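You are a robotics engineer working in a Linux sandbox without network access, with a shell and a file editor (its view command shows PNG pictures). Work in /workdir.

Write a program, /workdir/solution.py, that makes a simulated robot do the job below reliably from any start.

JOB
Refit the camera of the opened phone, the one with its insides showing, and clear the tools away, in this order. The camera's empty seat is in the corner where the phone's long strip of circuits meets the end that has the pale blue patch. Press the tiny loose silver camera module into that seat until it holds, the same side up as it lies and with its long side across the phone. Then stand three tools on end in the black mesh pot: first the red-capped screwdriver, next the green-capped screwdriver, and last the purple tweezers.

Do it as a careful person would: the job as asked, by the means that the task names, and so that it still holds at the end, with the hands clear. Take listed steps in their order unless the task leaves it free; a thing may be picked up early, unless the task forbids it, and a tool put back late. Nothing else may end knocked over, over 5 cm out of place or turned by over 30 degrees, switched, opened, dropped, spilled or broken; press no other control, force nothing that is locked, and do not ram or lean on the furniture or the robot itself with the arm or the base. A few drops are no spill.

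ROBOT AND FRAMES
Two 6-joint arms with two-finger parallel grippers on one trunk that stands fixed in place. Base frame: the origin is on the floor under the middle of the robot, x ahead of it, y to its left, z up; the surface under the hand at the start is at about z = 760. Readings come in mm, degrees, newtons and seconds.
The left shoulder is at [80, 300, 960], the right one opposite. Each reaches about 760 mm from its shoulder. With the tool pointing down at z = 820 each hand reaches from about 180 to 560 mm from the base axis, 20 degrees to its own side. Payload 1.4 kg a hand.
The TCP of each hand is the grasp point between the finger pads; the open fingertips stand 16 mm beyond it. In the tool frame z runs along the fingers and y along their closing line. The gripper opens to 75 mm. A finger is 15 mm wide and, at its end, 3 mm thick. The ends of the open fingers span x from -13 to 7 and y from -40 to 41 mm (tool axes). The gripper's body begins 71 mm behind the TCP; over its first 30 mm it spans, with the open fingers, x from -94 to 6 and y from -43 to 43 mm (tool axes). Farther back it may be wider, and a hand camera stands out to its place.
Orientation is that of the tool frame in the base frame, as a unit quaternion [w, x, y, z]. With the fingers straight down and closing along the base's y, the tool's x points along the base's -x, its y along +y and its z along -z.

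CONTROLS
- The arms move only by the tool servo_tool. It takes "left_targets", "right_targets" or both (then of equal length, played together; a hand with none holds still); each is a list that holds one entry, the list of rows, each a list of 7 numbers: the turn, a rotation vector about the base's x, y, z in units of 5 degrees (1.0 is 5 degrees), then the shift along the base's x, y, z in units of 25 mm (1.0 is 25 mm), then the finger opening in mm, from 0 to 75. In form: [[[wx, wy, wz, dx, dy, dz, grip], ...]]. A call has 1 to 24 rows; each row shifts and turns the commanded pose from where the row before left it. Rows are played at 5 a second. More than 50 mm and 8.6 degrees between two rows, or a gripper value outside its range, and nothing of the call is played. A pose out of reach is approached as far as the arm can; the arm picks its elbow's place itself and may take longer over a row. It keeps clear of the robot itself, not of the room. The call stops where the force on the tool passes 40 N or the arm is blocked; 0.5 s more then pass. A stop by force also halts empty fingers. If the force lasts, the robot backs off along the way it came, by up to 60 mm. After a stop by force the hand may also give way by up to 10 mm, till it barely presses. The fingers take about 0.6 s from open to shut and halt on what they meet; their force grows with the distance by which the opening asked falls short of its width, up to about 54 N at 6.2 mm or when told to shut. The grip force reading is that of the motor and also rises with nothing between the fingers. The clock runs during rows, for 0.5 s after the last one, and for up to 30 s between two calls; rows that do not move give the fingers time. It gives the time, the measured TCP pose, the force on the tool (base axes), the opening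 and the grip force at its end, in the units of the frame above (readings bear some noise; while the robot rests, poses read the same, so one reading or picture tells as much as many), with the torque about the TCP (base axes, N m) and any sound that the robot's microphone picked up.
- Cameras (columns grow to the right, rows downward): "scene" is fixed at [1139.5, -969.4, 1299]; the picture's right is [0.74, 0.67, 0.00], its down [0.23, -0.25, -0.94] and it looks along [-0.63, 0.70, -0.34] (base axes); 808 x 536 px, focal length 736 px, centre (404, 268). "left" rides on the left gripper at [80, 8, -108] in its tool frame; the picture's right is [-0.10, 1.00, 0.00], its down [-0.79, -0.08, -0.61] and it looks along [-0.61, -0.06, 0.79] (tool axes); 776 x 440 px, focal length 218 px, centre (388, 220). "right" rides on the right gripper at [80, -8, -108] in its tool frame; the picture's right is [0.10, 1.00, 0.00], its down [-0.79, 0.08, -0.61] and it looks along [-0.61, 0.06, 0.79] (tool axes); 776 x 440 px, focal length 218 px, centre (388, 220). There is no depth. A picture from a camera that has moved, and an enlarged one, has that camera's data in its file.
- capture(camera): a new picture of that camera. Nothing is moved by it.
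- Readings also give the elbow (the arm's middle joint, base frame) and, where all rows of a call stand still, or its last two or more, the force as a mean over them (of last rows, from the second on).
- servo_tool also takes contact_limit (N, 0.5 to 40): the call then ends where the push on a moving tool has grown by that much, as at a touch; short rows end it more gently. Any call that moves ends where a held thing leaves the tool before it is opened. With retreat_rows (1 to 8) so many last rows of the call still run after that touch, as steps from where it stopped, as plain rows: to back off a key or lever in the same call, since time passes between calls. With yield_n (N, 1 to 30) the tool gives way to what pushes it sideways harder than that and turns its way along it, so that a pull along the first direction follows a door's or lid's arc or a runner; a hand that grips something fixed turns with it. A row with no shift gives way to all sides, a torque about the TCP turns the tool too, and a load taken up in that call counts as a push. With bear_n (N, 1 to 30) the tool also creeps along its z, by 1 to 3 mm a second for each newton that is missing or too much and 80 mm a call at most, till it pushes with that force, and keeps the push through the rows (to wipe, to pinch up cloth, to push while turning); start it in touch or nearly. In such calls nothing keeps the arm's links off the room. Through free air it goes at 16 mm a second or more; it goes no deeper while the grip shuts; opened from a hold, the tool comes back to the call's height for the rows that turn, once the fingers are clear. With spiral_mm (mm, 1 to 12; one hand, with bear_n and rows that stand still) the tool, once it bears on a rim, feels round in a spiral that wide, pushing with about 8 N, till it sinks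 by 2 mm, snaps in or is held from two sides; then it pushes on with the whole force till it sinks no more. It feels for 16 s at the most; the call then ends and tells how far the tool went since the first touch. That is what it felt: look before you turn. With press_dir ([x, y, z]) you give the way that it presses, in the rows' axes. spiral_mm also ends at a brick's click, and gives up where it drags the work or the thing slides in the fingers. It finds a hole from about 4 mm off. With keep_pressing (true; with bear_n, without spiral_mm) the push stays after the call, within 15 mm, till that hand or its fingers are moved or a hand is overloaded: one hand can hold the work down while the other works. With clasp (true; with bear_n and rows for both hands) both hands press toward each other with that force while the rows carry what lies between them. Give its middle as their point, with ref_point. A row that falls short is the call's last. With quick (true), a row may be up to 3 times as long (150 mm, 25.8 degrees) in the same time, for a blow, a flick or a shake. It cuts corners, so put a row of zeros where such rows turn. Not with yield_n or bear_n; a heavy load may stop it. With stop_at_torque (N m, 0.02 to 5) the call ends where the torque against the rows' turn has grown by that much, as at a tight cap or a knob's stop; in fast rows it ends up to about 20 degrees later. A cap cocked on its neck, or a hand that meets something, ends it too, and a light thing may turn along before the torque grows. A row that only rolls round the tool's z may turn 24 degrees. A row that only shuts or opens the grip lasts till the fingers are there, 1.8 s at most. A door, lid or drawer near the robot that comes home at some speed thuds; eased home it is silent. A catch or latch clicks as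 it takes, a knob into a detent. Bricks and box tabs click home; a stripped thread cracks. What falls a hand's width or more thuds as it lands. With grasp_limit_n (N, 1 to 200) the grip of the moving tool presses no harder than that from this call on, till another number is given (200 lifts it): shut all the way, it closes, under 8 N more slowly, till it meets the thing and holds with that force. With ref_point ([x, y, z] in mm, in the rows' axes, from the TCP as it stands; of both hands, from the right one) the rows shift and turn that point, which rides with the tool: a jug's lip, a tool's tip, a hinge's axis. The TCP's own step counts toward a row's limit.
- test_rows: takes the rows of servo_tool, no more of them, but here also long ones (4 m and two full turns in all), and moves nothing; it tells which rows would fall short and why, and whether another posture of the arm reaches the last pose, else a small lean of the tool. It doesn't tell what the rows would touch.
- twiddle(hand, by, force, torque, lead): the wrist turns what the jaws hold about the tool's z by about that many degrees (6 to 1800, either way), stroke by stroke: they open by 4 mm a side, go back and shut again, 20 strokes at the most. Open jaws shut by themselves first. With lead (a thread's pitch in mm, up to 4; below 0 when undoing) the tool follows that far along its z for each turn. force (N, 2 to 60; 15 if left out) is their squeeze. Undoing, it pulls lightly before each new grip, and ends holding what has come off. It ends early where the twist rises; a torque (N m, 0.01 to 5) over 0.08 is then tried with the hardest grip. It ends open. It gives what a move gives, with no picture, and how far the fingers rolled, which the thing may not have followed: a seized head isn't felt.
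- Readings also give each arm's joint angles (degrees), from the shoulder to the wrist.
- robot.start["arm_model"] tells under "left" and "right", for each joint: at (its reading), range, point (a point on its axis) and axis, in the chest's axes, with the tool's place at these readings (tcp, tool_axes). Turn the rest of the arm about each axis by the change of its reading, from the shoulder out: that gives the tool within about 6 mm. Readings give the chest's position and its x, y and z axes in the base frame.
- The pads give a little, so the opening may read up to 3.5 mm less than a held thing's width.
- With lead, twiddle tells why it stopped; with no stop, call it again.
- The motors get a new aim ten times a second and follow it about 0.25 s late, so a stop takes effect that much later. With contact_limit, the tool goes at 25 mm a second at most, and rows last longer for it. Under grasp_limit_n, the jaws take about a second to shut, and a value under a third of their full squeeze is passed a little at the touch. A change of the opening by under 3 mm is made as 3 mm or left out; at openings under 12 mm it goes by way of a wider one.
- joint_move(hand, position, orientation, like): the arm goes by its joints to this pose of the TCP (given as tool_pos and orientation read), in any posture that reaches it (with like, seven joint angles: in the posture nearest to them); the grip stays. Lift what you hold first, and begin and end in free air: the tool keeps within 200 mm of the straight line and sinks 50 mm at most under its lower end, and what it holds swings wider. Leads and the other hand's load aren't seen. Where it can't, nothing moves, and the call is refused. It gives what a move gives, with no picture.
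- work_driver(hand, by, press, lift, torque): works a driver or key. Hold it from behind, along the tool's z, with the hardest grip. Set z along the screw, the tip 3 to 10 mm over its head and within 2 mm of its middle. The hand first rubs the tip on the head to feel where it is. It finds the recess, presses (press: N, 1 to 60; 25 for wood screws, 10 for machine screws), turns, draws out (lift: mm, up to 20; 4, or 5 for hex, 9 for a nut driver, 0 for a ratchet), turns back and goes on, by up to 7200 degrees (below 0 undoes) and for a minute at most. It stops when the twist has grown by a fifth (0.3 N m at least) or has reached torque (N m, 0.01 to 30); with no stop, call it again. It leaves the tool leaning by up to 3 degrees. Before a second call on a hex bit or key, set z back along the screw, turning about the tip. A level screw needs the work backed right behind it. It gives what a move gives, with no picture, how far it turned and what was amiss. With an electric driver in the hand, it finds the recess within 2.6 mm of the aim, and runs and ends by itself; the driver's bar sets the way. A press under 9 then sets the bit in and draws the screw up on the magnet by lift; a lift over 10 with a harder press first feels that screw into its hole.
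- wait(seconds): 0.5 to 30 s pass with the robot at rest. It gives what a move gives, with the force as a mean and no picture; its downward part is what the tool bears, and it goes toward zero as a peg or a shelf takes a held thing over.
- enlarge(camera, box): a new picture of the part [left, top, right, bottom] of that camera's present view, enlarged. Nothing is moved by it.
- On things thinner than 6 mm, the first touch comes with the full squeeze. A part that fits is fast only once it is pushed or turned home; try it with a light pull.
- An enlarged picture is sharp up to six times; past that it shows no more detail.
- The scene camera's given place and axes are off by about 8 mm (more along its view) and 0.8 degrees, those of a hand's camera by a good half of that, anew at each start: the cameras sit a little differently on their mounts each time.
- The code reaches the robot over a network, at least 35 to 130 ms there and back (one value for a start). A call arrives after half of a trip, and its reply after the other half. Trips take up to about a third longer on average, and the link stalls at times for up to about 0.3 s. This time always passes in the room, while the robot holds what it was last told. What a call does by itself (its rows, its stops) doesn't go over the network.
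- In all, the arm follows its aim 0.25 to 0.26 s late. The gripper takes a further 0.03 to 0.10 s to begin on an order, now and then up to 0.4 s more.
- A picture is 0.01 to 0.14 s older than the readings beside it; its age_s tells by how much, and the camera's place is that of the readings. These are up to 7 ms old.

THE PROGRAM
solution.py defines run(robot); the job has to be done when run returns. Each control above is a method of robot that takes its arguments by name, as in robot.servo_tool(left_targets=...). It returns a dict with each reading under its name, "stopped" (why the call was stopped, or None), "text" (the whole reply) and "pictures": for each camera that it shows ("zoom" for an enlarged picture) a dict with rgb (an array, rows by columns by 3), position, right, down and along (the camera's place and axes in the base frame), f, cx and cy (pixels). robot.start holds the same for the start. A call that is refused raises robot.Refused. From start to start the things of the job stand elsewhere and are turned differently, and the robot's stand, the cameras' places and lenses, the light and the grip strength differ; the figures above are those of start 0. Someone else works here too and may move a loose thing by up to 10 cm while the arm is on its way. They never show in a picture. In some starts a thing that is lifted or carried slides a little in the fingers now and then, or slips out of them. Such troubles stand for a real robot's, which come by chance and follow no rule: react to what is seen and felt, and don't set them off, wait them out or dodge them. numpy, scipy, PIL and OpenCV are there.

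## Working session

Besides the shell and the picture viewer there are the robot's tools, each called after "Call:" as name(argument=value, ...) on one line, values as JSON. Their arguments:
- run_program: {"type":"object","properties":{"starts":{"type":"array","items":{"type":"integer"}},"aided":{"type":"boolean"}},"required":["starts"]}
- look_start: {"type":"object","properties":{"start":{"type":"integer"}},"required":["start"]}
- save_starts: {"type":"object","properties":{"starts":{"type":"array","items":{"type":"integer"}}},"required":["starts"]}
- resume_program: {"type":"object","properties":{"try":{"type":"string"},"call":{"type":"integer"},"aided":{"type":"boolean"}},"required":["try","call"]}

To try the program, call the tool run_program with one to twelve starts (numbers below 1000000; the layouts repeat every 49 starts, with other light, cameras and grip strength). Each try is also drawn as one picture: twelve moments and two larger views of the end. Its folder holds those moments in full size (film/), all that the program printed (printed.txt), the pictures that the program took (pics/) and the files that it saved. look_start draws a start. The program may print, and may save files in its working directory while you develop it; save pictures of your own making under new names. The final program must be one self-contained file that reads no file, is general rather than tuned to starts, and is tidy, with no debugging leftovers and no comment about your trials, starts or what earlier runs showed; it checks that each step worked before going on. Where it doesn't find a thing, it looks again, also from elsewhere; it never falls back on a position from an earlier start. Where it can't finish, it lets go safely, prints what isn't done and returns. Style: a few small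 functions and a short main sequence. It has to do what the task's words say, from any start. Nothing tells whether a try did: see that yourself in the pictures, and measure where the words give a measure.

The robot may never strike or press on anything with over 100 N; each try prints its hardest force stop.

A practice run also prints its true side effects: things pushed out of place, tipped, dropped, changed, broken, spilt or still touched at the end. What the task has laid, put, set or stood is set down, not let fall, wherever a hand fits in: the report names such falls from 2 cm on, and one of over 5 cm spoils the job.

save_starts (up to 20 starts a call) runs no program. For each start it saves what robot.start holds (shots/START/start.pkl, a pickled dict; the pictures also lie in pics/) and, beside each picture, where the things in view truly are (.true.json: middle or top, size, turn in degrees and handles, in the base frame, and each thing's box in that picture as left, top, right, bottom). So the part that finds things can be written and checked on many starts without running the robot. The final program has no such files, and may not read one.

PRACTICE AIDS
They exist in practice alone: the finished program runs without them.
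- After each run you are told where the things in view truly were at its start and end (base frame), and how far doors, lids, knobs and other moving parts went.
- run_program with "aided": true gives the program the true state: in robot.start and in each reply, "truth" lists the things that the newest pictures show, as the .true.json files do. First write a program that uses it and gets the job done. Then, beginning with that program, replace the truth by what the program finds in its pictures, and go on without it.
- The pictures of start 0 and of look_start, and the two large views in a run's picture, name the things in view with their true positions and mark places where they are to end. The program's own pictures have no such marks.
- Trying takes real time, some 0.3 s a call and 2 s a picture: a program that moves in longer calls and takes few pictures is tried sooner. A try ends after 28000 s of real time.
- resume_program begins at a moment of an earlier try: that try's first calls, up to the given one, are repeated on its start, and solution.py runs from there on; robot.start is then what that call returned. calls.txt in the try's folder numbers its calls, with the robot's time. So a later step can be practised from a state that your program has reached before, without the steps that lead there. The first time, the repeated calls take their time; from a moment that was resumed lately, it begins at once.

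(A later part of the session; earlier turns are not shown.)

Call:
run_program(starts=[214,216,219,220,221,222,223,224,225,226,229,230])

```text
start 214: the program ran to its end; ended at 518 s after 358 calls; force stops 0; side effects: none; picture: runs/025_start214/film.png
truly, at the start (base frame, mm): opened phone middle [375.0, -170.0, 763.0], turned 14.0 degrees; red-capped screwdriver middle [428.0, -267.0, 766.0], turned 87.0 degrees; pen pot middle [581.0, -160.0, 809.0], turned -111.0 degrees; green-capped screwdriver middle [432.0, -310.0, 766.0], turned 87.0 degrees; purple tweezers middle [553.0, -313.0, 766.0], turned 39.0 degrees; steel pry card middle [413.0, -310.0, 760.0], turned -138.0 degrees; green swivel cap middle [493.0, -302.0, 770.0], turned to -2.9 degrees (shut 0.0, open 360.0); red swivel cap middle [489.0, -259.0, 770.0], turned to -2.9 degrees (shut 0.0, open 360.0); heating plate switch middle [413.0, -418.0, 780.0], turned to -11.0 degrees (shut -11.0, open 11.0); steel tweezers leg middle [498.0, -329.0, 763.0], turned to -0.0 degrees (shut 0.0, open 1.0); steel tweezers middle [493.0, -325.0, 763.0], turned -154.0 degrees; purple tweezers leg middle [549.0, -313.0, 766.0], turned to -0.0 degrees (shut 0.0, open 1.0); camera module middle [490.0, -170.0, 761.0], turned -82.0 degrees; tape roll middle [566.0, -370.0, 770.0], turned -160.0 degrees; bubble wrap middle [582.0, -366.0, 761.0], its own corners [[533.0, -314.0, 761.0], [527.0, -410.0, 761.0], [631.0, -418.0, 761.0], [637.0, -322.0, 761.0]], 100% lying open; screen heating plate middle [511.0, -494.0, 771.0], turned -93.0 degrees
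truly, at the end (base frame, mm): opened phone middle [376.0, -170.0, 763.0], turned 14.0 degrees; red-capped screwdriver middle [593.0, -146.0, 820.0], turned 71.0 degrees; pen pot middle [581.0, -161.0, 809.0], turned -112.0 degrees; green-capped screwdriver middle [586.0, -157.0, 813.0], turned -45.0 degrees; purple tweezers middle [579.0, -160.0, 819.0], turned -176.0 degrees; steel pry card middle [413.0, -311.0, 760.0], turned -138.0 degrees; heating plate switch middle [413.0, -418.0, 780.0], turned to -11.0 degrees (shut -11.0, open 11.0); steel tweezers leg middle [498.0, -329.0, 763.0], turned to -0.0 degrees (shut 0.0, open 1.0); steel tweezers middle [493.0, -325.0, 763.0], turned -154.0 degrees; camera module middle [305.0, -168.0, 763.0], turned 15.0 degrees; white phone middle [456.0, 79.0, 765.0], turned -85.0 degrees; yellowed phone case middle [456.0, 79.0, 765.0], turned -85.0 degrees; tape roll middle [566.0, -370.0, 770.0], turned -160.0 degrees; purple tweezers leg middle [580.0, -163.0, 821.0], turned to -0.0 degrees (shut 0.0, open 1.0); bubble wrap middle [582.0, -366.0, 761.0], its own corners [[533.0, -314.0, 761.0], [527.0, -410.0, 761.0], [631.0, -418.0, 761.0], [637.0, -322.0, 761.0]], 100% lying open; lid middle [580.0, 73.0, 852.0], turned 14.0 degrees
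truly, parts that move: green swivel cap turns from 0 (shut) to 360 (open) degrees: -2.9 at the start, -2.9 to 10 on the way, 0.8 at the end; red swivel cap turns from 0 (shut) to 360 (open) degrees: -2.9 at the start, -2.9 to 2 on the way, 1.4 at the end; heating plate switch turns from -11 (shut) to 11 (open) degrees: -11 at the start, -11 to -11 on the way, -11 at the end; steel tweezers leg turns from 0 (shut) to 1 (open) degrees: -0 at the start, -0 to -0 on the way, -0 at the end; purple tweezers leg turns from 0 (shut) to 1 (open) degrees: -0 at the start, -0 to 1.1 on the way, -0 at the end; heating plate dial turns from 0 (shut) to 240 (open) degrees: 0 at the start, 0 to 0 on the way, 0 at the end; white phone side key slides from 0 (shut) to 1 (open) mm: -0 at the start, -0 to -0 on the way, -0 at the end; cracked black phone side key slides from 0 (shut) to 1 (open) mm: -0 at the start, -0 to -0 on the way, -0 at the end
The job is done.

start 216: the program ran to its end; ended at 463 s after 335 calls; force stops 0; side effects: none; picture: runs/025_start216/film.png
truly, at the start (base frame, mm): opened phone middle [362.0, -238.0, 763.0], turned -1.0 degrees; red-capped screwdriver middle [428.0, -317.0, 766.0], turned 87.0 degrees; pen pot middle [589.0, -294.0, 809.0], turned 23.0 degrees; green-capped screwdriver middle [432.0, -360.0, 766.0], turned 87.0 degrees; purple tweezers middle [403.0, -412.0, 764.0], turned 176.0 degrees; steel pry card middle [413.0, -360.0, 760.0], turned -138.0 degrees; red swivel cap middle [489.0, -309.0, 770.0], turned to -2.9 degrees (shut 0.0, open 360.0); green swivel cap middle [493.0, -352.0, 770.0], turned to -2.9 degrees (shut 0.0, open 360.0); purple tweezers leg middle [405.0, -415.0, 764.0], turned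 to -0.0 degrees (shut 0.0, open 1.0); camera module middle [490.0, -220.0, 761.0], turned -82.0 degrees; steel tweezers leg middle [498.0, -379.0, 763.0], turned to -0.0 degrees (shut 0.0, open 1.0); steel tweezers middle [493.0, -375.0, 763.0], turned -154.0 degrees; heating plate switch middle [413.0, -468.0, 780.0], turned to -11.0 degrees (shut -11.0, open 11.0); tape roll middle [566.0, -420.0, 770.0], turned -160.0 degrees; bubble wrap middle [582.0, -416.0, 761.0], its own corners [[533.0, -364.0, 761.0], [527.0, -460.0, 761.0], [630.0, -468.0, 761.0], [637.0, -372.0, 761.0]], 100% lying open; cracked black phone middle [455.0, -54.0, 764.0], turned -88.0 degrees
truly, at the end (base frame, mm): opened phone middle [363.0, -238.0, 763.0], turned -2.0 degrees; red-capped screwdriver middle [641.0, -232.0, 813.0], turned -91.0 degrees; pen pot middle [632.0, -229.0, 809.0], turned 23.0 degrees; green-capped screwdriver middle [628.0, -241.0, 813.0], turned 123.0 degrees; purple tweezers middle [631.0, -231.0, 817.0], turned 172.0 degrees; steel pry card middle [413.0, -360.0, 760.0], turned -138.0 degrees; camera module middle [295.0, -217.0, 763.0], turned 0.0 degrees; steel tweezers middle [497.0, -381.0, 763.0], turned -148.0 degrees; steel tweezers leg middle [502.0, -384.0, 763.0], turned to -0.0 degrees (shut 0.0, open 1.0); heating plate switch middle [413.0, -468.0, 780.0], turned to -11.0 degrees (shut -11.0, open 11.0); tape roll middle [566.0, -420.0, 770.0], turned -160.0 degrees; purple tweezers leg middle [633.0, -234.0, 819.0], turned to -0.0 degrees (shut 0.0, open 1.0); green swivel cap middle [662.0, -250.0, 865.0], turned to -8.0 degrees (shut 0.0, open 360.0); red swivel cap middle [653.0, -199.0, 864.0], turned to 28.5 degrees (shut 0.0, open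 360.0); bubble wrap middle [582.0, -416.0, 761.0], its own corners [[533.0, -364.0, 761.0], [527.0, -460.0, 761.0], [631.0, -468.0, 761.0], [637.0, -372.0, 761.0]], 100% lying open; white phone middle [456.0, 29.0, 765.0], turned -85.0 degrees
truly, parts that move: red swivel cap turns from 0 (shut) to 360 (open) degrees: -2.9 at the start, -2.9 to 28.5 on the way, 28.5 at the end; green swivel cap turns from 0 (shut) to 360 (open) degrees: -2.9 at the start, -8.5 to 19.6 on the way, -8 at the end; purple tweezers leg turns from 0 (shut) to 1 (open) degrees: -0 at the start, -0 to 0.1 on the way, -0 at the end; steel tweezers leg turns from 0 (shut) to 1 (open) degrees: -0 at the start, -0 to -0 on the way, -0 at the end; heating plate switch turns from -11 (shut) to 11 (open) degrees: -11 at the start, -11 to -11 on the way, -11 at the end; heating plate dial turns from 0 (shut) to 240 (open) degrees: 0 at the start, 0 to 0 on the way, 0 at the end; white phone side key slides from 0 (shut) to 1 (open) mm: -0 at the start, -0 to -0 on the way, -0 at the end; opened phone side key slides from 0 (shut) to 1 (open) mm: -0 at the start, -0 to -0 on the way, -0 at the end
stopped in row 6 (right hand): the held thing left the tool
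The job is done.

start 219: the program ran to its end; ended at 582 s after 405 calls; force stops 0; side effects: none; picture: runs/025_start219/film.png
truly, at the start (base frame, mm): opened phone middle [414.0, -142.0, 763.0], turned -83.0 degrees; red-capped screwdriver middle [428.0, -267.0, 766.0], turned 87.0 degrees; pen pot middle [578.0, -200.0, 809.0], turned 71.0 degrees; green-capped screwdriver middle [432.0, -310.0, 766.0], turned 87.0 degrees; purple tweezers middle [553.0, -313.0, 766.0], turned 39.0 degrees; steel pry card middle [413.0, -310.0, 760.0], turned -138.0 degrees; green swivel cap middle [493.0, -302.0, 770.0], turned to -2.9 degrees (shut 0.0, open 360.0); red swivel cap middle [489.0, -259.0, 770.0], turned to -2.9 degrees (shut 0.0, open 360.0); heating plate switch middle [413.0, -418.0, 780.0], turned to -11.0 degrees (shut -11.0, open 11.0); steel tweezers leg middle [498.0, -329.0, 763.0], turned to -0.0 degrees (shut 0.0, open 1.0); steel tweezers middle [493.0, -325.0, 763.0], turned -154.0 degrees; purple tweezers leg middle [549.0, -313.0, 766.0], turned to -0.0 degrees (shut 0.0, open 1.0); camera module middle [490.0, -170.0, 761.0], turned -82.0 degrees; tape roll middle [566.0, -370.0, 770.0], turned -160.0 degrees; bubble wrap middle [582.0, -366.0, 761.0], its own corners [[533.0, -314.0, 761.0], [527.0, -410.0, 761.0], [631.0, -418.0, 761.0], [637.0, -322.0, 761.0]], 100% lying open; screen heating plate middle [511.0, -494.0, 771.0], turned -93.0 degrees
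truly, at the end (base frame, mm): opened phone middle [414.0, -142.0, 763.0], turned -83.0 degrees; red-capped screwdriver middle [590.0, -185.0, 820.0], turned 74.0 degrees; pen pot middle [579.0, -200.0, 809.0], turned 71.0 degrees; green-capped screwdriver middle [593.0, -208.0, 819.0], turned 18.0 degrees; purple tweezers middle [580.0, -198.0, 816.0], turned -171.0 degrees; steel pry card middle [413.0, -310.0, 760.0], turned -138.0 degrees; heating plate switch middle [413.0, -418.0, 780.0], turned to -11.0 degrees (shut -11.0, open 11.0); steel tweezers leg middle [498.0, -329.0, 763.0], turned to -0.0 degrees (shut 0.0, open 1.0); steel tweezers middle [493.0, -325.0, 763.0], turned -154.0 degrees; white phone middle [456.0, 79.0, 765.0], turned -85.0 degrees; yellowed phone case middle [456.0, 79.0, 765.0], turned -85.0 degrees; green swivel cap middle [614.0, -216.0, 877.0], turned to -5.5 degrees (shut 0.0, open 360.0); tape roll middle [566.0, -370.0, 770.0], turned -160.0 degrees; purple tweezers leg middle [582.0, -201.0, 818.0], turned to -0.0 degrees (shut 0.0, open 1.0); red swivel cap middle [601.0, -168.0, 878.0], turned to -6.7 degrees (shut 0.0, open 360.0); bubble wrap middle [582.0, -366.0, 761.0], its own corners [[533.0, -314.0, 761.0], [527.0, -410.0, 761.0], [630.0, -417.0, 761.0], [637.0, -322.0, 761.0]], 100% lying open
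truly, parts that move: green swivel cap turns from 0 (shut) to 360 (open) degrees: -2.9 at the start, -5.6 to -0 on the way, -5.5 at the end; red swivel cap turns from 0 (shut) to 360 (open) degrees: -2.9 at the start, -6.7 to -2.9 on the way, -6.7 at the end; heating plate switch turns from -11 (shut) to 11 (open) degrees: -11 at the start, -11 to -11 on the way, -11 at the end; steel tweezers leg turns from 0 (shut) to 1 (open) degrees: -0 at the start, -0 to -0 on the way, -0 at the end; purple tweezers leg turns from 0 (shut) to 1 (open) degrees: -0 at the start, -0 to 1.1 on the way, -0 at the end; heating plate dial turns from 0 (shut) to 240 (open) degrees: 0 at the start, 0 to 0 on the way, 0 at the end; white phone side key slides from 0 (shut) to 1 (open) mm: -0 at the start, -0 to -0 on the way, -0 at the end; cracked black phone side key slides from 0 (shut) to 1 (open) mm: -0 at the start, -0 to -0 on the way, -0 at the end
The job is done.

start 220: the program ran to its end; ended at 520 s after 369 calls; force stops 0; side effects: none; picture: runs/025_start220/film.png
truly, at the start (base frame, mm): opened phone middle [308.0, -159.0, 763.0], turned 81.0 degrees; red-capped screwdriver middle [378.0, -267.0, 766.0], turned 87.0 degrees; pen pot middle [549.0, -168.0, 809.0], turned -143.0 degrees; green-capped screwdriver middle [382.0, -310.0, 766.0], turned 87.0 degrees; purple tweezers middle [503.0, -313.0, 766.0], turned 39.0 degrees; green swivel cap middle [443.0, -302.0, 770.0], turned to -2.9 degrees (shut 0.0, open 360.0); red swivel cap middle [439.0, -259.0, 770.0], turned to -2.9 degrees (shut 0.0, open 360.0); steel pry card middle [363.0, -310.0, 760.0], turned -138.0 degrees; steel tweezers leg middle [448.0, -329.0, 763.0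], turned to -0.0 degrees (shut 0.0, open 1.0); steel tweezers middle [443.0, -325.0, 763.0], turned -154.0 degrees; purple tweezers leg middle [499.0, -313.0, 766.0], turned to -0.0 degrees (shut 0.0, open 1.0); heating plate switch middle [363.0, -418.0, 780.0], turned to -11.0 degrees (shut -11.0, open 11.0); tape roll middle [516.0, -370.0, 770.0], turned -160.0 degrees; camera module middle [440.0, -170.0, 761.0], turned -82.0 degrees; bubble wrap middle [532.0, -366.0, 761.0], its own corners [[483.0, -314.0, 761.0], [477.0, -410.0, 761.0], [581.0, -418.0, 761.0], [587.0, -322.0, 761.0]], 100% lying open; screen heating plate middle [461.0, -494.0, 771.0], turned -93.0 degrees
truly, at the end (base frame, mm): opened phone middle [308.0, -159.0, 763.0], turned 81.0 degrees; red-capped screwdriver middle [557.0, -152.0, 819.0], turned 70.0 degrees; pen pot middle [549.0, -168.0, 809.0], turned -143.0 degrees; green-capped screwdriver middle [552.0, -171.0, 813.0], turned -24.0 degrees; purple tweezers middle [545.0, -172.0, 819.0], turned 178.0 degrees; steel pry card middle [363.0, -311.0, 760.0], turned -138.0 degrees; steel tweezers leg middle [448.0, -329.0, 763.0], turned to -0.0 degrees (shut 0.0, open 1.0); steel tweezers middle [443.0, -325.0, 763.0], turned -154.0 degrees; heating plate switch middle [363.0, -418.0, 780.0], turned to -11.0 degrees (shut -11.0, open 11.0); tape roll middle [519.0, -373.0, 770.0], turned -161.0 degrees; camera module middle [279.0, -224.0, 763.0], turned 81.0 degrees; purple tweezers leg middle [546.0, -175.0, 822.0], turned to -0.0 degrees (shut 0.0, open 1.0); bubble wrap middle [532.0, -366.0, 761.0], its own corners [[483.0, -314.0, 761.0], [477.0, -410.0, 761.0], [580.0, -418.0, 761.0], [587.0, -322.0, 761.0]], 100% lying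 open; green swivel cap middle [584.0, -181.0, 866.0], turned to 1.4 degrees (shut 0.0, open 360.0); opened phone side key middle [265.0, -193.0, 764.0], slid to -0.0 (shut 0.0, open 1.0); white phone middle [406.0, 79.0, 765.0], turned -85.0 degrees
truly, parts that move: green swivel cap turns from 0 (shut) to 360 (open) degrees: -2.9 at the start, -2.9 to 4.6 on the way, 1.4 at the end; red swivel cap turns from 0 (shut) to 360 (open) degrees: -2.9 at the start, -2.9 to 9.9 on the way, 7.1 at the end; steel tweezers leg turns from 0 (shut) to 1 (open) degrees: -0 at the start, -0 to -0 on the way, -0 at the end; purple tweezers leg turns from 0 (shut) to 1 (open) degrees: -0 at the start, -0 to 1.1 on the way, -0 at the end; heating plate switch turns from -11 (shut) to 11 (open) degrees: -11 at the start, -11 to -11 on the way, -11 at the end; heating plate dial turns from 0 (shut) to 240 (open) degrees: 0 at the start, 0 to 0 on the way, 0 at the end; opened phone side key slides from 0 (shut) to 1 (open) mm: -0 at the start, -0 to -0 on the way, -0 at the end; cracked black phone side key slides from 0 (shut) to 1 (open) mm: -0 at the start, -0 to -0 on the way, -0 at the end
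The job is done.

start 221: the program ran to its end; ended at 534 s after 363 calls; force stops 0; side effects: none; picture: runs/025_start221/film.png
truly, at the start (base frame, mm): opened phone middle [403.0, -159.0, 763.0], turned 94.0 degrees; red-capped screwdriver middle [428.0, -267.0, 766.0], turned 87.0 degrees; pen pot middle [579.0, -113.0, 809.0], turned 53.0 degrees; green-capped screwdriver middle [432.0, -310.0, 766.0], turned 87.0 degrees; purple tweezers middle [553.0, -313.0, 766.0], turned 39.0 degrees; steel pry card middle [413.0, -310.0, 760.0], turned -138.0 degrees; green swivel cap middle [493.0, -302.0, 770.0], turned to -2.9 degrees (shut 0.0, open 360.0); red swivel cap middle [489.0, -259.0, 770.0], turned to -2.9 degrees (shut 0.0, open 360.0); heating plate switch middle [413.0, -418.0, 780.0], turned to -11.0 degrees (shut -11.0, open 11.0); opened phone side key middle [368.0, -202.0, 764.0], slid to -0.0 (shut 0.0, open 1.0); steel tweezers leg middle [498.0, -329.0, 763.0], turned to -0.0 degrees (shut 0.0, open 1.0); steel tweezers middle [493.0, -325.0, 763.0], turned -154.0 degrees; purple tweezers leg middle [549.0, -313.0, 766.0], turned to -0.0 degrees (shut 0.0, open 1.0); camera module middle [490.0, -170.0, 761.0], turned -82.0 degrees; tape roll middle [566.0, -370.0, 770.0], turned -160.0 degrees; bubble wrap middle [582.0, -366.0, 761.0], its own corners [[533.0, -314.0, 761.0], [527.0, -410.0, 761.0], [631.0, -418.0, 761.0], [637.0, -322.0, 761.0]], 100% lying open
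truly, at the end (base frame, mm): opened phone middle [402.0, -159.0, 763.0], turned 94.0 degrees; red-capped screwdriver middle [591.0, -98.0, 820.0], turned 166.0 degrees; pen pot middle [579.0, -113.0, 809.0], turned 53.0 degrees; green-capped screwdriver middle [597.0, -116.0, 819.0], turned -56.0 degrees; purple tweezers middle [580.0, -112.0, 816.0], turned -164.0 degrees; steel pry card middle [413.0, -310.0, 760.0], turned -138.0 degrees; camera module middle [389.0, -228.0, 763.0], turned 96.0 degrees; heating plate switch middle [413.0, -418.0, 780.0], turned to -11.0 degrees (shut -11.0, open 11.0); steel tweezers leg middle [498.0, -329.0, 763.0], turned to -0.0 degrees (shut 0.0, open 1.0); steel tweezers middle [493.0, -325.0, 763.0], turned -154.0 degrees; white phone middle [456.0, 79.0, 765.0], turned -85.0 degrees; tape roll middle [566.0, -370.0, 770.0], turned -160.0 degrees; yellowed phone case middle [456.0, 79.0, 765.0], turned -85.0 degrees; bubble wrap middle [582.0, -366.0, 761.0], its own corners [[533.0, -314.0, 761.0], [527.0, -410.0, 761.0], [631.0, -418.0, 761.0], [637.0, -322.0, 761.0]], 100% lying open; purple tweezers leg middle [582.0, -114.0, 818.0], turned to -0.0 degrees (shut 0.0, open 1.0); heating plate dial middle [414.0, -541.0, 788.0], turned to 0.0 degrees (shut 0.0, open 240.0)
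truly, parts that move: green swivel cap turns from 0 (shut) to 360 (open) degrees: -2.9 at the start, -4.1 to 4.4 on the way, 3.9 at the end; red swivel cap turns from 0 (shut) to 360 (open) degrees: -2.9 at the start, -6.6 to -2.9 on the way, -6.1 at the end; heating plate switch turns from -11 (shut) to 11 (open) degrees: -11 at the start, -11 to -11 on the way, -11 at the end; opened phone side key slides from 0 (shut) to 1 (open) mm: -0 at the start, -0 to -0 on the way, -0 at the end; steel tweezers leg turns from 0 (shut) to 1 (open) degrees: -0 at the start, -0 to -0 on the way, -0 at the end; purple tweezers leg turns from 0 (shut) to 1 (open) degrees: -0 at the start, -0 to 1.1 on the way, -0 at the end; heating plate dial turns from 0 (shut) to 240 (open) degrees: 0 at the start, 0 to 0 on the way, 0 at the end; cracked black phone side key slides from 0 (shut) to 1 (open) mm: -0 at the start, -0 to -0 on the way, -0 at the end
The job is done.

start 222: the program ran to its end; ended at 607 s after 448 calls; force stops 0; side effects: none; picture: runs/025_start222/film.png
truly, at the start (base frame, mm): opened phone middle [340.0, -200.0, 763.0], turned -106.0 degrees; red-capped screwdriver middle [428.0, -317.0, 766.0], turned 87.0 degrees; pen pot middle [591.0, -166.0, 809.0], turned 36.0 degrees; green-capped screwdriver middle [432.0, -360.0, 766.0], turned 87.0 degrees; purple tweezers middle [553.0, -363.0, 766.0], turned 39.0 degrees; steel pry card middle [413.0, -360.0, 760.0], turned -138.0 degrees; red swivel cap middle [489.0, -309.0, 770.0], turned to -2.9 degrees (shut 0.0, open 360.0); green swivel cap middle [493.0, -352.0, 770.0], turned to -2.9 degrees (shut 0.0, open 360.0); camera module middle [490.0, -220.0, 761.0], turned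 -82.0 degrees; steel tweezers leg middle [498.0, -379.0, 763.0], turned to -0.0 degrees (shut 0.0, open 1.0); steel tweezers middle [493.0, -375.0, 763.0], turned -154.0 degrees; heating plate switch middle [413.0, -468.0, 780.0], turned to -11.0 degrees (shut -11.0, open 11.0); purple tweezers leg middle [549.0, -363.0, 766.0], turned to -0.0 degrees (shut 0.0, open 1.0); tape roll middle [566.0, -420.0, 770.0], turned -160.0 degrees; bubble wrap middle [582.0, -416.0, 761.0], its own corners [[533.0, -364.0, 761.0], [527.0, -460.0, 761.0], [631.0, -468.0, 761.0], [637.0, -372.0, 761.0]], 100% lying open; cracked black phone middle [455.0, -54.0, 764.0], turned -88.0 degrees
truly, at the end (base frame, mm): opened phone middle [340.0, -200.0, 763.0], turned -106.0 degrees; red-capped screwdriver middle [581.0, -212.0, 819.0], turned 92.0 degrees; pen pot middle [567.0, -221.0, 809.0], turned 36.0 degrees; green-capped screwdriver middle [566.0, -228.0, 813.0], turned -94.0 degrees; purple tweezers middle [568.0, -216.0, 816.0], turned 169.0 degrees; steel pry card middle [413.0, -360.0, 760.0], turned -138.0 degrees; opened phone side key middle [387.0, -172.0, 764.0], slid to -0.0 (shut 0.0, open 1.0); steel tweezers leg middle [498.0, -379.0, 763.0], turned to -0.0 degrees (shut 0.0, open 1.0); steel tweezers middle [493.0, -375.0, 763.0], turned -154.0 degrees; heating plate switch middle [413.0, -468.0, 780.0], turned to -11.0 degrees (shut -11.0, open 11.0); purple tweezers leg middle [570.0, -219.0, 819.0], turned to -0.0 degrees (shut 0.0, open 1.0); green swivel cap middle [600.0, -235.0, 864.0], turned to -3.4 degrees (shut 0.0, open 360.0); camera module middle [377.0, -139.0, 763.0], turned -107.0 degrees; red swivel cap middle [598.0, -197.0, 876.0], turned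 to 0.7 degrees (shut 0.0, open 360.0); tape roll middle [566.0, -420.0, 770.0], turned -160.0 degrees; bubble wrap middle [582.0, -416.0, 761.0], its own corners [[533.0, -364.0, 761.0], [527.0, -460.0, 761.0], [631.0, -468.0, 761.0], [637.0, -372.0, 761.0]], 100% lying open
truly, parts that move: red swivel cap turns from 0 (shut) to 360 (open) degrees: -2.9 at the start, -3 to 8 on the way, 0.7 at the end; green swivel cap turns from 0 (shut) to 360 (open) degrees: -2.9 at the start, -3.4 to -1.9 on the way, -3.4 at the end; steel tweezers leg turns from 0 (shut) to 1 (open) degrees: -0 at the start, -0 to -0 on the way, -0 at the end; heating plate switch turns from -11 (shut) to 11 (open) degrees: -11 at the start, -11 to -11 on the way, -11 at the end; purple tweezers leg turns from 0 (shut) to 1 (open) degrees: -0 at the start, -0 to 1.1 on the way, -0 at the end; heating plate dial turns from 0 (shut) to 240 (open) degrees: 0 at the start, 0 to 0 on the way, 0 at the end; white phone side key slides from 0 (shut) to 1 (open) mm: -0 at the start, -0 to -0 on the way, -0 at the end; opened phone side key slides from 0 (shut) to 1 (open) mm: -0 at the start, -0 to -0 on the way, -0 at the end
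The job is done.

start 223: the program ran to its end; ended at 538 s after 390 calls; force stops 0; side effects: none; picture: runs/025_start223/film.png
truly, at the start (base frame, mm): opened phone middle [330.0, -158.0, 763.0], turned 161.0 degrees; red-capped screwdriver middle [378.0, -267.0, 766.0], turned 87.0 degrees; pen pot middle [528.0, -129.0, 809.0], turned -173.0 degrees; green-capped screwdriver middle [382.0, -310.0, 766.0], turned 87.0 degrees; purple tweezers middle [503.0, -313.0, 766.0], turned 39.0 degrees; green swivel cap middle [443.0, -302.0, 770.0], turned to -2.9 degrees (shut 0.0, open 360.0); red swivel cap middle [439.0, -259.0, 770.0], turned to -2.9 degrees (shut 0.0, open 360.0); steel pry card middle [363.0, -310.0, 760.0], turned -138.0 degrees; steel tweezers leg middle [448.0, -329.0, 763.0], turned to -0.0 degrees (shut 0.0, open 1.0); steel tweezers middle [443.0, -325.0, 763.0], turned -154.0 degrees; purple tweezers leg middle [499.0, -313.0, 766.0], turned to -0.0 degrees (shut 0.0, open 1.0); opened phone side key middle [355.0, -207.0, 764.0], slid to -0.0 (shut 0.0, open 1.0); heating plate switch middle [363.0, -418.0, 780.0], turned to -11.0 degrees (shut -11.0, open 11.0); tape roll middle [516.0, -370.0, 770.0], turned -160.0 degrees; camera module middle [440.0, -170.0, 761.0], turned -82.0 degrees; bubble wrap middle [532.0, -366.0, 761.0], its own corners [[483.0, -314.0, 761.0], [477.0, -410.0, 761.0], [581.0, -418.0, 761.0], [587.0, -322.0, 761.0]], 100% lying open
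truly, at the end (base frame, mm): opened phone middle [330.0, -158.0, 763.0], turned 161.0 degrees; red-capped screwdriver middle [531.0, -110.0, 820.0], turned -46.0 degrees; pen pot middle [529.0, -129.0, 809.0], turned -173.0 degrees; green-capped screwdriver middle [542.0, -136.0, 818.0], turned 17.0 degrees; purple tweezers middle [530.0, -124.0, 816.0], turned 179.0 degrees; steel pry card middle [363.0, -311.0, 760.0], turned -138.0 degrees; steel tweezers leg middle [448.0, -329.0, 763.0], turned to -0.0 degrees (shut 0.0, open 1.0); steel tweezers middle [443.0, -325.0, 763.0], turned -154.0 degrees; heating plate switch middle [363.0, -418.0, 780.0], turned to -11.0 degrees (shut -11.0, open 11.0); camera module middle [389.0, -198.0, 763.0], turned -18.0 degrees; tape roll middle [516.0, -370.0, 770.0], turned -160.0 degrees; bubble wrap middle [532.0, -366.0, 761.0], its own corners [[483.0, -314.0, 761.0], [477.0, -410.0, 761.0], [580.0, -418.0, 761.0], [587.0, -322.0, 761.0]], 100% lying open; green swivel cap middle [565.0, -144.0, 875.0], turned to -1.8 degrees (shut 0.0, open 360.0); white phone middle [406.0, 79.0, 765.0], turned -85.0 degrees; yellowed phone case middle [406.0, 79.0, 765.0], turned -85.0 degrees; purple tweezers leg middle [531.0, -127.0, 819.0], turned to -0.0 degrees (shut 0.0, open 1.0)
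truly, parts that move: green swivel cap turns from 0 (shut) to 360 (open) degrees: -2.9 at the start, -2.9 to -1.5 on the way, -1.8 at the end; red swivel cap turns from 0 (shut) to 360 (open) degrees: -2.9 at the start, -5.1 to 7 on the way, 7 at the end; steel tweezers leg turns from 0 (shut) to 1 (open) degrees: -0 at the start, -0 to -0 on the way, -0 at the end; purple tweezers leg turns from 0 (shut) to 1 (open) degrees: -0 at the start, -0 to 1.1 on the way, -0 at the end; opened phone side key slides from 0 (shut) to 1 (open) mm: -0 at the start, -0 to -0 on the way, -0 at the end; heating plate switch turns from -11 (shut) to 11 (open) degrees: -11 at the start, -11 to -11 on the way, -11 at the end; cracked black phone side key slides from 0 (shut) to 1 (open) mm: -0 at the start, -0 to -0 on the way, -0 at the end; heating plate dial turns from 0 (shut) to 240 (open) degrees: 0 at the start, 0 to 0 on the way, 0 at the end
The job is done.

start 224: the program ran to its end; ended at 538 s after 409 calls; force stops 0; side effects: none; picture: runs/025_start224/film.png
truly, at the start (base frame, mm): opened phone middle [388.0, -145.0, 763.0], turned -178.0 degrees; red-capped screwdriver middle [428.0, -267.0, 766.0], turned 87.0 degrees; pen pot middle [580.0, -191.0, 809.0], turned -88.0 degrees; green-capped screwdriver middle [432.0, -310.0, 766.0], turned 87.0 degrees; purple tweezers middle [411.0, -377.0, 764.0], turned 180.0 degrees; steel pry card middle [413.0, -310.0, 760.0], turned -138.0 degrees; purple tweezers leg middle [413.0, -380.0, 764.0], turned to -0.0 degrees (shut 0.0, open 1.0); green swivel cap middle [493.0, -302.0, 770.0], turned to -2.9 degrees (shut 0.0, open 360.0); red swivel cap middle [489.0, -259.0, 770.0],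 turned to -2.9 degrees (shut 0.0, open 360.0); heating plate switch middle [413.0, -418.0, 780.0], turned to -11.0 degrees (shut -11.0, open 11.0); steel tweezers leg middle [498.0, -329.0, 763.0], turned to -0.0 degrees (shut 0.0, open 1.0); steel tweezers middle [493.0, -325.0, 763.0], turned -154.0 degrees; camera module middle [490.0, -170.0, 761.0], turned -82.0 degrees; tape roll middle [566.0, -370.0, 770.0], turned -160.0 degrees; bubble wrap middle [582.0, -366.0, 761.0], its own corners [[533.0, -314.0, 761.0], [527.0, -410.0, 761.0], [630.0, -418.0, 761.0], [637.0, -322.0, 761.0]], 100% lying open; screen heating plate middle [511.0, -494.0, 771.0], turned -93.0 degrees
truly, at the end (base frame, mm): opened phone middle [388.0, -145.0, 763.0], turned -178.0 degrees; red-capped screwdriver middle [590.0, -174.0, 820.0], turned 59.0 degrees; pen pot middle [581.0, -192.0, 809.0], turned -88.0 degrees; green-capped screwdriver middle [596.0, -199.0, 819.0], turned -21.0 degrees; purple tweezers middle [583.0, -189.0, 816.0], turned 172.0 degrees; steel pry card middle [413.0, -310.0, 760.0], turned -138.0 degrees; heating plate switch middle [413.0, -418.0, 780.0], turned to -11.0 degrees (shut -11.0, open 11.0); steel tweezers leg middle [498.0, -329.0, 763.0], turned to -0.0 degrees (shut 0.0, open 1.0); steel tweezers middle [493.0, -325.0, 763.0], turned -154.0 degrees; opened phone side key middle [430.0, -181.0, 764.0], slid to -0.0 (shut 0.0, open 1.0); camera module middle [457.0, -161.0, 763.0], turned -178.0 degrees; green swivel cap middle [616.0, -211.0, 877.0], turned to -0.2 degrees (shut 0.0, open 360.0); purple tweezers leg middle [584.0, -192.0, 818.0], turned to -0.0 degrees (shut 0.0, open 1.0); white phone middle [456.0, 79.0, 765.0], turned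 -85.0 degrees; yellowed phone case middle [456.0, 79.0, 765.0], turned -85.0 degrees; tape roll middle [566.0, -370.0, 770.0], turned -160.0 degrees
truly, parts that move: purple tweezers leg turns from 0 (shut) to 1 (open) degrees: -0 at the start, -0 to -0 on the way, -0 at the end; green swivel cap turns from 0 (shut) to 360 (open) degrees: -2.9 at the start, -3 to 1.7 on the way, -0.2 at the end; red swivel cap turns from 0 (shut) to 360 (open) degrees: -2.9 at the start, -4.3 to 0.2 on the way, -1.6 at the end; heating plate switch turns from -11 (shut) to 11 (open) degrees: -11 at the start, -11 to -11 on the way, -11 at the end; steel tweezers leg turns from 0 (shut) to 1 (open) degrees: -0 at the start, -0 to -0 on the way, -0 at the end; heating plate dial turns from 0 (shut) to 240 (open) degrees: 0 at the start, 0 to 0 on the way, 0 at the end; opened phone side key slides from 0 (shut) to 1 (open) mm: -0 at the start, -0 to -0 on the way, -0 at the end; cracked black phone side key slides from 0 (shut) to 1 (open) mm: -0 at the start, -0 to -0 on the way, -0 at the end
The job is done.

start 225: the program ran to its end; ended at 503 s after 372 calls; force stops 0; side effects: none; picture: runs/025_start225/film.png
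truly, at the start (base frame, mm): opened phone middle [367.0, -161.0, 763.0], turned 150.0 degrees; red-capped screwdriver middle [428.0, -267.0, 766.0], turned 87.0 degrees; pen pot middle [576.0, -133.0, 809.0], turned 76.0 degrees; green-capped screwdriver middle [432.0, -310.0, 766.0], turned 87.0 degrees; purple tweezers middle [553.0, -313.0, 766.0], turned 39.0 degrees; steel pry card middle [413.0, -310.0, 760.0], turned -138.0 degrees; green swivel cap middle [493.0, -302.0, 770.0], turned to -2.9 degrees (shut 0.0, open 360.0); opened phone side key middle [383.0, -214.0, 764.0], slid to -0.0 (shut 0.0, open 1.0); red swivel cap middle [489.0, -259.0, 770.0], turned to -2.9 degrees (shut 0.0, open 360.0); heating plate switch middle [413.0, -418.0, 780.0], turned to -11.0 degrees (shut -11.0, open 11.0); steel tweezers leg middle [498.0, -329.0, 763.0], turned to -0.0 degrees (shut 0.0, open 1.0); steel tweezers middle [493.0, -325.0, 763.0], turned -154.0 degrees; purple tweezers leg middle [549.0, -313.0, 766.0], turned to -0.0 degrees (shut 0.0, open 1.0); camera module middle [490.0, -170.0, 761.0], turned -82.0 degrees; tape roll middle [566.0, -370.0, 770.0], turned -160.0 degrees; bubble wrap middle [582.0, -366.0, 761.0], its own corners [[533.0, -314.0, 761.0], [527.0, -410.0, 761.0], [631.0, -418.0, 761.0], [637.0, -322.0, 761.0]], 100% lying open
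truly, at the end (base frame, mm): opened phone middle [367.0, -161.0, 763.0], turned 151.0 degrees; red-capped screwdriver middle [585.0, -118.0, 820.0], turned 43.0 degrees; pen pot middle [576.0, -133.0, 809.0], turned 77.0 degrees; green-capped screwdriver middle [579.0, -129.0, 813.0], turned -64.0 degrees; purple tweezers middle [575.0, -138.0, 819.0], turned -141.0 degrees; steel pry card middle [413.0, -310.0, 760.0], turned -138.0 degrees; opened phone side key middle [383.0, -214.0, 764.0], slid to -0.0 (shut 0.0, open 1.0); heating plate switch middle [413.0, -418.0, 780.0], turned to -11.0 degrees (shut -11.0, open 11.0); camera module middle [418.0, -211.0, 763.0], turned -26.0 degrees; steel tweezers leg middle [498.0, -329.0, 763.0], turned to -0.0 degrees (shut 0.0, open 1.0); steel tweezers middle [493.0, -325.0, 763.0], turned -154.0 degrees; white phone middle [456.0, 79.0, 765.0], turned -85.0 degrees; yellowed phone case middle [456.0, 79.0, 765.0], turned -85.0 degrees; tape roll middle [571.0, -370.0, 770.0], turned -165.0 degrees; bubble wrap middle [582.0, -366.0, 761.0], its own corners [[533.0, -314.0, 761.0], [527.0, -410.0, 761.0], [631.0, -418.0, 761.0], [637.0, -322.0, 761.0]], 100% lying open; purple tweezers leg middle [578.0, -140.0, 822.0], turned to -0.0 degrees (shut 0.0, open 1.0)
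truly, parts that move: green swivel cap turns from 0 (shut) to 360 (open) degrees: -2.9 at the start, -2.9 to 23.4 on the way, 9.4 at the end; opened phone side key slides from 0 (shut) to 1 (open) mm: -0 at the start, -0 to -0 on the way, -0 at the end; red swivel cap turns from 0 (shut) to 360 (open) degrees: -2.9 at the start, -2.9 to 18.7 on the way, 17.1 at the end; heating plate switch turns from -11 (shut) to 11 (open) degrees: -11 at the start, -11 to -11 on the way, -11 at the end; steel tweezers leg turns from 0 (shut) to 1 (open) degrees: -0 at the start, -0 to -0 on the way, -0 at the end; purple tweezers leg turns from 0 (shut) to 1 (open) degrees: -0 at the start, -0 to 1.1 on the way, -0 at the end; heating plate dial turns from 0 (shut) to 240 (open) degrees: 0 at the start, 0 to 0 on the way, 0 at the end; cracked black phone side key slides from 0 (shut) to 1 (open) mm: -0 at the start, -0 to -0 on the way, -0 at the end
The job is done.

start 226: the program ran to its end; ended at 610 s after 442 calls; force stops 0; side effects: none; picture: runs/025_start226/film.png
truly, at the start (base frame, mm): opened phone middle [333.0, -138.0, 763.0], turned -150.0 degrees; red-capped screwdriver middle [378.0, -267.0, 766.0], turned 87.0 degrees; pen pot middle [528.0, -184.0, 809.0], turned 143.0 degrees; green-capped screwdriver middle [382.0, -310.0, 766.0], turned 87.0 degrees; purple tweezers middle [503.0, -313.0, 766.0], turned 39.0 degrees; green swivel cap middle [443.0, -302.0, 770.0], turned to -2.9 degrees (shut 0.0, open 360.0); steel pry card middle [363.0, -310.0, 760.0], turned -138.0 degrees; red swivel cap middle [439.0, -259.0, 770.0], turned to -2.9 degrees (shut 0.0, open 360.0); steel tweezers leg middle [448.0, -329.0, 763.0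], turned to -0.0 degrees (shut 0.0, open 1.0); steel tweezers middle [443.0, -325.0, 763.0], turned -154.0 degrees; purple tweezers leg middle [499.0, -313.0, 766.0], turned to -0.0 degrees (shut 0.0, open 1.0); heating plate switch middle [363.0, -418.0, 780.0], turned to -11.0 degrees (shut -11.0, open 11.0); tape roll middle [516.0, -370.0, 770.0], turned -160.0 degrees; camera module middle [440.0, -170.0, 761.0], turned -82.0 degrees; bubble wrap middle [532.0, -366.0, 761.0], its own corners [[483.0, -314.0, 761.0], [477.0, -410.0, 761.0], [581.0, -418.0, 761.0], [587.0, -322.0, 761.0]], 100% lying open; opened phone side key middle [387.0, -150.0, 764.0], slid to -0.0 (shut 0.0, open 1.0)
truly, at the end (base frame, mm): opened phone middle [334.0, -138.0, 763.0], turned -150.0 degrees; red-capped screwdriver middle [539.0, -170.0, 819.0], turned 85.0 degrees; pen pot middle [529.0, -184.0, 809.0], turned 143.0 degrees; green-capped screwdriver middle [526.0, -192.0, 813.0], turned 42.0 degrees; purple tweezers middle [532.0, -180.0, 816.0], turned 165.0 degrees; steel pry card middle [363.0, -310.0, 760.0], turned -138.0 degrees; steel tweezers leg middle [448.0, -329.0, 763.0], turned to -0.0 degrees (shut 0.0, open 1.0); steel tweezers middle [443.0, -325.0, 763.0], turned -153.0 degrees; heating plate switch middle [363.0, -418.0, 780.0], turned to -11.0 degrees (shut -11.0, open 11.0); green swivel cap middle [558.0, -205.0, 864.0], turned to -17.3 degrees (shut 0.0, open 360.0); tape roll middle [516.0, -370.0, 770.0], turned -160.0 degrees; purple tweezers leg middle [533.0, -184.0, 818.0], turned to -0.0 degrees (shut 0.0, open 1.0); red swivel cap middle [552.0, -151.0, 876.0], turned to -5.0 degrees (shut 0.0, open 360.0); bubble wrap middle [532.0,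 -366.0, 761.0], its own corners [[483.0, -314.0, 761.0], [477.0, -410.0, 761.0], [580.0, -418.0, 761.0], [587.0, -322.0, 761.0]], 100% lying open; white phone middle [406.0, 79.0, 765.0], turned -85.0 degrees; yellowed phone case middle [406.0, 79.0, 765.0], turned -85.0 degrees
truly, parts that move: green swivel cap turns from 0 (shut) to 360 (open) degrees: -2.9 at the start, -17.3 to -1 on the way, -17.3 at the end; red swivel cap turns from 0 (shut) to 360 (open) degrees: -2.9 at the start, -5 to -1.4 on the way, -5 at the end; steel tweezers leg turns from 0 (shut) to 1 (open) degrees: -0 at the start, -0 to -0 on the way, -0 at the end; purple tweezers leg turns from 0 (shut) to 1 (open) degrees: -0 at the start, -0 to 1.1 on the way, -0 at the end; heating plate switch turns from -11 (shut) to 11 (open) degrees: -11 at the start, -11 to -11 on the way, -11 at the end; opened phone side key slides from 0 (shut) to 1 (open) mm: -0 at the start, -0 to -0 on the way, -0 at the end; heating plate dial turns from 0 (shut) to 240 (open) degrees: 0 at the start, 0 to 0 on the way, 0 at the end; cracked black phone side key slides from 0 (shut) to 1 (open) mm: -0 at the start, -0 to -0 on the way, -0 at the end
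stopped in row 8 (right hand): the held thing left the tool
The job is done.

start 229: the program ran to its end; ended at 644 s after 476 calls; force stops 0; side effects: none; picture: runs/025_start229/film.png
truly, at the start (base frame, mm): opened phone middle [414.0, -223.0, 763.0], turned -4.0 degrees; red-capped screwdriver middle [478.0, -317.0, 766.0], turned 87.0 degrees; pen pot middle [614.0, -239.0, 809.0], turned -110.0 degrees; green-capped screwdriver middle [482.0, -360.0, 766.0], turned 87.0 degrees; purple tweezers middle [603.0, -363.0, 766.0], turned 39.0 degrees; steel pry card middle [463.0, -360.0, 760.0], turned -138.0 degrees; red swivel cap middle [539.0, -309.0, 770.0], turned to -2.9 degrees (shut 0.0, open 360.0); green swivel cap middle [543.0, -352.0, 770.0], turned to -2.9 degrees (shut 0.0, open 360.0); camera module middle [540.0, -220.0, 761.0], turned -82.0 degrees; heating plate switch middle [463.0, -468.0, 780.0], turned to -11.0 degrees (shut -11.0, open 11.0); steel tweezers leg middle [548.0, -379.0, 763.0], turned to -0.0 degrees (shut 0.0, open 1.0); steel tweezers middle [543.0, -375.0, 763.0], turned -154.0 degrees; purple tweezers leg middle [599.0, -363.0, 766.0], turned to -0.0 degrees (shut 0.0, open 1.0); tape roll middle [616.0, -420.0, 770.0], turned -160.0 degrees; bubble wrap middle [632.0, -416.0, 761.0], its own corners [[583.0, -364.0, 761.0], [577.0, -460.0, 761.0], [681.0, -468.0, 761.0], [687.0, -372.0, 761.0]], 100% lying open; cracked black phone middle [505.0, -54.0, 764.0], turned -88.0 degrees
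truly, at the end (base frame, mm): opened phone middle [415.0, -223.0, 763.0], turned -4.0 degrees; red-capped screwdriver middle [631.0, -227.0, 820.0], turned 62.0 degrees; pen pot middle [615.0, -239.0, 809.0], turned -109.0 degrees; green-capped screwdriver middle [624.0, -243.0, 816.0], turned -91.0 degrees; purple tweezers middle [616.0, -234.0, 816.0], turned -178.0 degrees; camera module middle [348.0, -201.0, 763.0], turned 177.0 degrees; steel pry card middle [463.0, -360.0, 760.0], turned -138.0 degrees; opened phone side key middle [378.0, -183.0, 764.0], slid to -0.0 (shut 0.0, open 1.0); heating plate switch middle [463.0, -468.0, 780.0], turned to -11.0 degrees (shut -11.0, open 11.0); steel tweezers leg middle [548.0, -379.0, 763.0], turned to -0.0 degrees (shut 0.0, open 1.0); steel tweezers middle [543.0, -375.0, 763.0], turned -154.0 degrees; purple tweezers leg middle [618.0, -237.0, 819.0], turned to -0.0 degrees (shut 0.0, open 1.0); green swivel cap middle [652.0, -253.0, 871.0], turned to -23.4 degrees (shut 0.0, open 360.0); red swivel cap middle [645.0, -213.0, 879.0], turned to -7.8 degrees (shut 0.0, open 360.0); white phone middle [506.0, 29.0, 765.0], turned -85.0 degrees; yellowed phone case middle [506.0, 29.0, 765.0], turned -85.0 degrees
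truly, parts that move: red swivel cap turns from 0 (shut) to 360 (open) degrees: -2.9 at the start, -13.1 to -2.2 on the way, -7.8 at the end; green swivel cap turns from 0 (shut) to 360 (open) degrees: -2.9 at the start, -23.4 to 13.5 on the way, -23.4 at the end; heating plate switch turns from -11 (shut) to 11 (open) degrees: -11 at the start, -11 to -11 on the way, -11 at the end; steel tweezers leg turns from 0 (shut) to 1 (open) degrees: -0 at the start, -0 to -0 on the way, -0 at the end; purple tweezers leg turns from 0 (shut) to 1 (open) degrees: -0 at the start, -0 to 1.1 on the way, -0 at the end; heating plate dial turns from 0 (shut) to 240 (open) degrees: 0 at the start, 0 to 0 on the way, 0 at the end; white phone side key slides from 0 (shut) to 1 (open) mm: -0 at the start, -0 to -0 on the way, -0 at the end; cracked black phone side key slides from 0 (shut) to 1 (open) mm: -0 at the start, -0 to -0 on the way, -0 at the end
stopped in row 24 (right hand): the held thing left the tool
The job is done.

start 230: the program ran to its end; ended at 567 s after 406 calls; force stops 0; side effects: none; picture: runs/025_start230/film.png
truly, at the start (base frame, mm): opened phone middle [377.0, -207.0, 763.0], turned 8.0 degrees; red-capped screwdriver middle [428.0, -317.0, 766.0], turned 87.0 degrees; pen pot middle [586.0, -261.0, 809.0], turned 84.0 degrees; green-capped screwdriver middle [432.0, -360.0, 766.0], turned 87.0 degrees; purple tweezers middle [553.0, -363.0, 766.0], turned 39.0 degrees; steel pry card middle [413.0, -360.0, 760.0], turned -138.0 degrees; red swivel cap middle [489.0, -309.0, 770.0], turned to -2.9 degrees (shut 0.0, open 360.0); green swivel cap middle [493.0, -352.0, 770.0], turned to -2.9 degrees (shut 0.0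, open 360.0); steel tweezers leg middle [498.0, -379.0, 763.0], turned to -0.0 degrees (shut 0.0, open 1.0); steel tweezers middle [493.0, -375.0, 763.0], turned -154.0 degrees; heating plate switch middle [413.0, -468.0, 780.0], turned to -11.0 degrees (shut -11.0, open 11.0); purple tweezers leg middle [549.0, -363.0, 766.0], turned to -0.0 degrees (shut 0.0, open 1.0); tape roll middle [566.0, -420.0, 770.0], turned -160.0 degrees; bubble wrap middle [582.0, -416.0, 761.0], its own corners [[533.0, -364.0, 761.0], [527.0, -460.0, 761.0], [631.0, -468.0, 761.0], [637.0, -372.0, 761.0]], 100% lying open; cracked black phone middle [455.0, -54.0, 764.0], turned -88.0 degrees; screen heating plate middle [511.0, -544.0, 771.0], turned -93.0 degrees
truly, at the end (base frame, mm): opened phone middle [377.0, -207.0, 763.0], turned 8.0 degrees; red-capped screwdriver middle [602.0, -259.0, 813.0], turned 6.0 degrees; pen pot middle [594.0, -256.0, 809.0], turned 85.0 degrees; green-capped screwdriver middle [591.0, -267.0, 813.0], turned -147.0 degrees; purple tweezers middle [593.0, -256.0, 818.0], turned 175.0 degrees; steel pry card middle [413.0, -361.0, 760.0], turned -138.0 degrees; camera module middle [307.0, -198.0, 763.0], turned -171.0 degrees; steel tweezers leg middle [498.0, -379.0, 763.0], turned to -0.0 degrees (shut 0.0, open 1.0); steel tweezers middle [493.0, -375.0, 763.0], turned -154.0 degrees; heating plate switch middle [413.0, -468.0, 780.0], turned to -11.0 degrees (shut -11.0, open 11.0); purple tweezers leg middle [595.0, -259.0, 820.0], turned to -0.0 degrees (shut 0.0, open 1.0); red swivel cap middle [614.0, -226.0, 864.0], turned to 15.3 degrees (shut 0.0, open 360.0); green swivel cap middle [625.0, -273.0, 865.0], turned to 33.0 degrees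 (shut 0.0, open 360.0); tape roll middle [566.0, -420.0, 770.0], turned -160.0 degrees; bubble wrap middle [582.0, -416.0, 761.0], its own corners [[533.0, -364.0, 761.0], [527.0, -460.0, 761.0], [630.0, -468.0, 761.0], [637.0, -372.0, 761.0]], 100% lying open; white phone middle [456.0, 29.0, 765.0], turned -85.0 degrees
truly, parts that move: red swivel cap turns from 0 (shut) to 360 (open) degrees: -2.9 at the start, -2.9 to 17.6 on the way, 15.3 at the end; green swivel cap turns from 0 (shut) to 360 (open) degrees: -2.9 at the start, -3 to 35.1 on the way, 33 at the end; steel tweezers leg turns from 0 (shut) to 1 (open) degrees: -0 at the start, -0 to -0 on the way, -0 at the end; heating plate switch turns from -11 (shut) to 11 (open) degrees: -11 at the start, -11 to -11 on the way, -11 at the end; purple tweezers leg turns from 0 (shut) to 1 (open) degrees: -0 at the start, -0 to 1.1 on the way, -0 at the end; heating plate dial turns from 0 (shut) to 240 (open) degrees: 0 at the start, 0 to 0 on the way, 0 at the end; white phone side key slides from 0 (shut) to 1 (open) mm: -0 at the start, -0 to -0 on the way, -0 at the end; opened phone side key slides from 0 (shut) to 1 (open) mm: -0 at the start, -0 to -0 on the way, -0 at the end
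The job is done.
```

```bash
cd /workdir; python stats.py 025; grep -h -c "" runs/025*/log.txt | tr '\n' ' '; for r in runs/025*; do echo $r $(grep " carry" $r/log.txt | awk '{print $3}' | tr '\n' ' ') "| bared" $(grep "pot bared" $r/log.txt | awk '$4>0{print $4}' | tr '\n' ' '); done
```

```text
216@285 stopped in row 6 (right hand): the held thing left the tool;
226@124 stopped in row 8 (right hand): the held thing left the tool;
229@120 stopped in row 24 (right hand): the held thing left the tool;
-bared       n210 med 0.00 best 0.00 worst 151.00(230@372) 0.00(214@102) 0.00(214@116)
-drop miss   n 12 med 0.57 best 0.29 worst 0.75(223@136) 0.75(221@138) 0.69(222@185)
-in seat x   n 12 med 0.27 best 0.02 worst 1.47(221@142) 0.60(226@187) 0.53(224@203)
-in seat y   n 12 med 0.18 best 0.01 worst 0.50(230@136) 0.36(216@128) 0.36(219@145)
-lowered z   n 72 med 0.67 best 0.04 worst 4.15(229@429) 4.15(229@429) 3.56(226@577)
-off camer   n 64 med 0.84 best 0.09 worst 2.51(220@105) 2.41(223@101) 2.30(220@131)
-off green   n 13 med 1.83 best 0.17 worst 2.97(226@388) 2.55(216@317) 2.46(222@387)
-off purpl   n 22 med 2.39 best 0.99 worst 4.52(223@469) 3.96(220@384) 3.84(226@482)
-off red-c   n 18 med 1.09 best 0.45 worst 3.59(214@199) 3.33(229@247) 2.87(220@202)
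-off seat    n 12 med 0.77 best 0.31 worst 2.84(220@131) 2.42(223@123) 1.72(224@190)
-shut xy     n 69 med 1.29 best 0.21 worst 5.15(219@463) 4.46(220@395) 3.73(214@116)
-shut z      n 69 med -0.00 best -0.50 worst 1.88(229@409) 1.44(219@463) 0.89(222@111)
-snap        n 12 med 10.00 best 3.00 worst 10.00(214@155) 10.00(216@148) 10.00(219@171)
-touch xy    n 99 med 1.42 best 0.19 worst 6.21(229@254) 4.48(222@121) 3.93(224@126)
conf camer   n 64 med 0.97 best 0.99 worst 0.61(219@137) 0.76(225@118) 0.77(225@128)
conf green   n 13 med 0.65 best 0.69 worst 0.62(224@395) 0.62(225@280) 0.63(219@358)
conf purpl   n 22 med 0.84 best 0.93 worst 0.64(221@397) 0.69(225@370) 0.69(230@436)
conf red-c   n 18 med 0.73 best 0.78 worst 0.67(229@247) 0.69(219@214) 0.70(224@260)
conf seat    n 12 med 0.85 best 0.93 worst 0.67(229@174) 0.68(216@119) 0.71(230@126)
find green   n 13 med 0.72 best 0.77 worst 0.68(219@345) 0.68(229@386) 0.70(224@384)
find modul   n 16 med 0.83 best 0.89 worst 0.74(230@87) 0.76(224@152) 0.76(226@143)
find phone   n 16 med 0.74 best 0.77 worst 0.69(230@87) 0.70(222@88) 0.71(222@146)
find pot     n105 med 0.89 best 0.93 worst 0.80(220@516) 0.84(222@531) 0.85(214@366)
find purpl   n 22 med 0.82 best 0.90 worst 0.71(230@422) 0.72(229@481) 0.75(222@462)
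find red-c   n 18 med 0.83 best 0.88 worst 0.77(222@238) 0.79(216@181) 0.79(219@202)
pot gre      n 45 med 1026.00 best 1522.00 worst 578.00(216@390) 616.00(216@371) 651.00(230@400)
pot pur      n 12 med 2839.00 best 4916.00 worst 1392.00(226@606) 1722.00(229@640) 2268.00(221@530)
pot red      n 70 med 1442.00 best 2371.00 worst 2.00(216@86) 453.00(219@579) 907.00(230@422)
touch z      n 99 med -0.87 best 1.81 worst -3.89(229@318) -3.88(229@584) -3.34(229@108)
233 217 275 250 240 323 261 284 242 311 331 283 runs/025_start214 775.0 805.0 | bared
runs/025_start216 775.0 | bared
runs/025_start219 high 788.0 788.0 | bared
runs/025_start220 775.0 788.0 | bared
runs/025_start221 775.0 788.0 | bared
runs/025_start222 775.0 775.0 788.0 788.0 | bared
runs/025_start223 775.0 788.0 | bared
runs/025_start224 775.0 805.0 788.0 | bared
runs/025_start225 775.0 788.0 | bared
runs/025_start226 775.0 788.0 788.0 788.0 | bared
runs/025_start229 775.0 775.0 788.0 788.0 | bared
runs/025_start230 775.0 788.0 805.0 | bared 151
```

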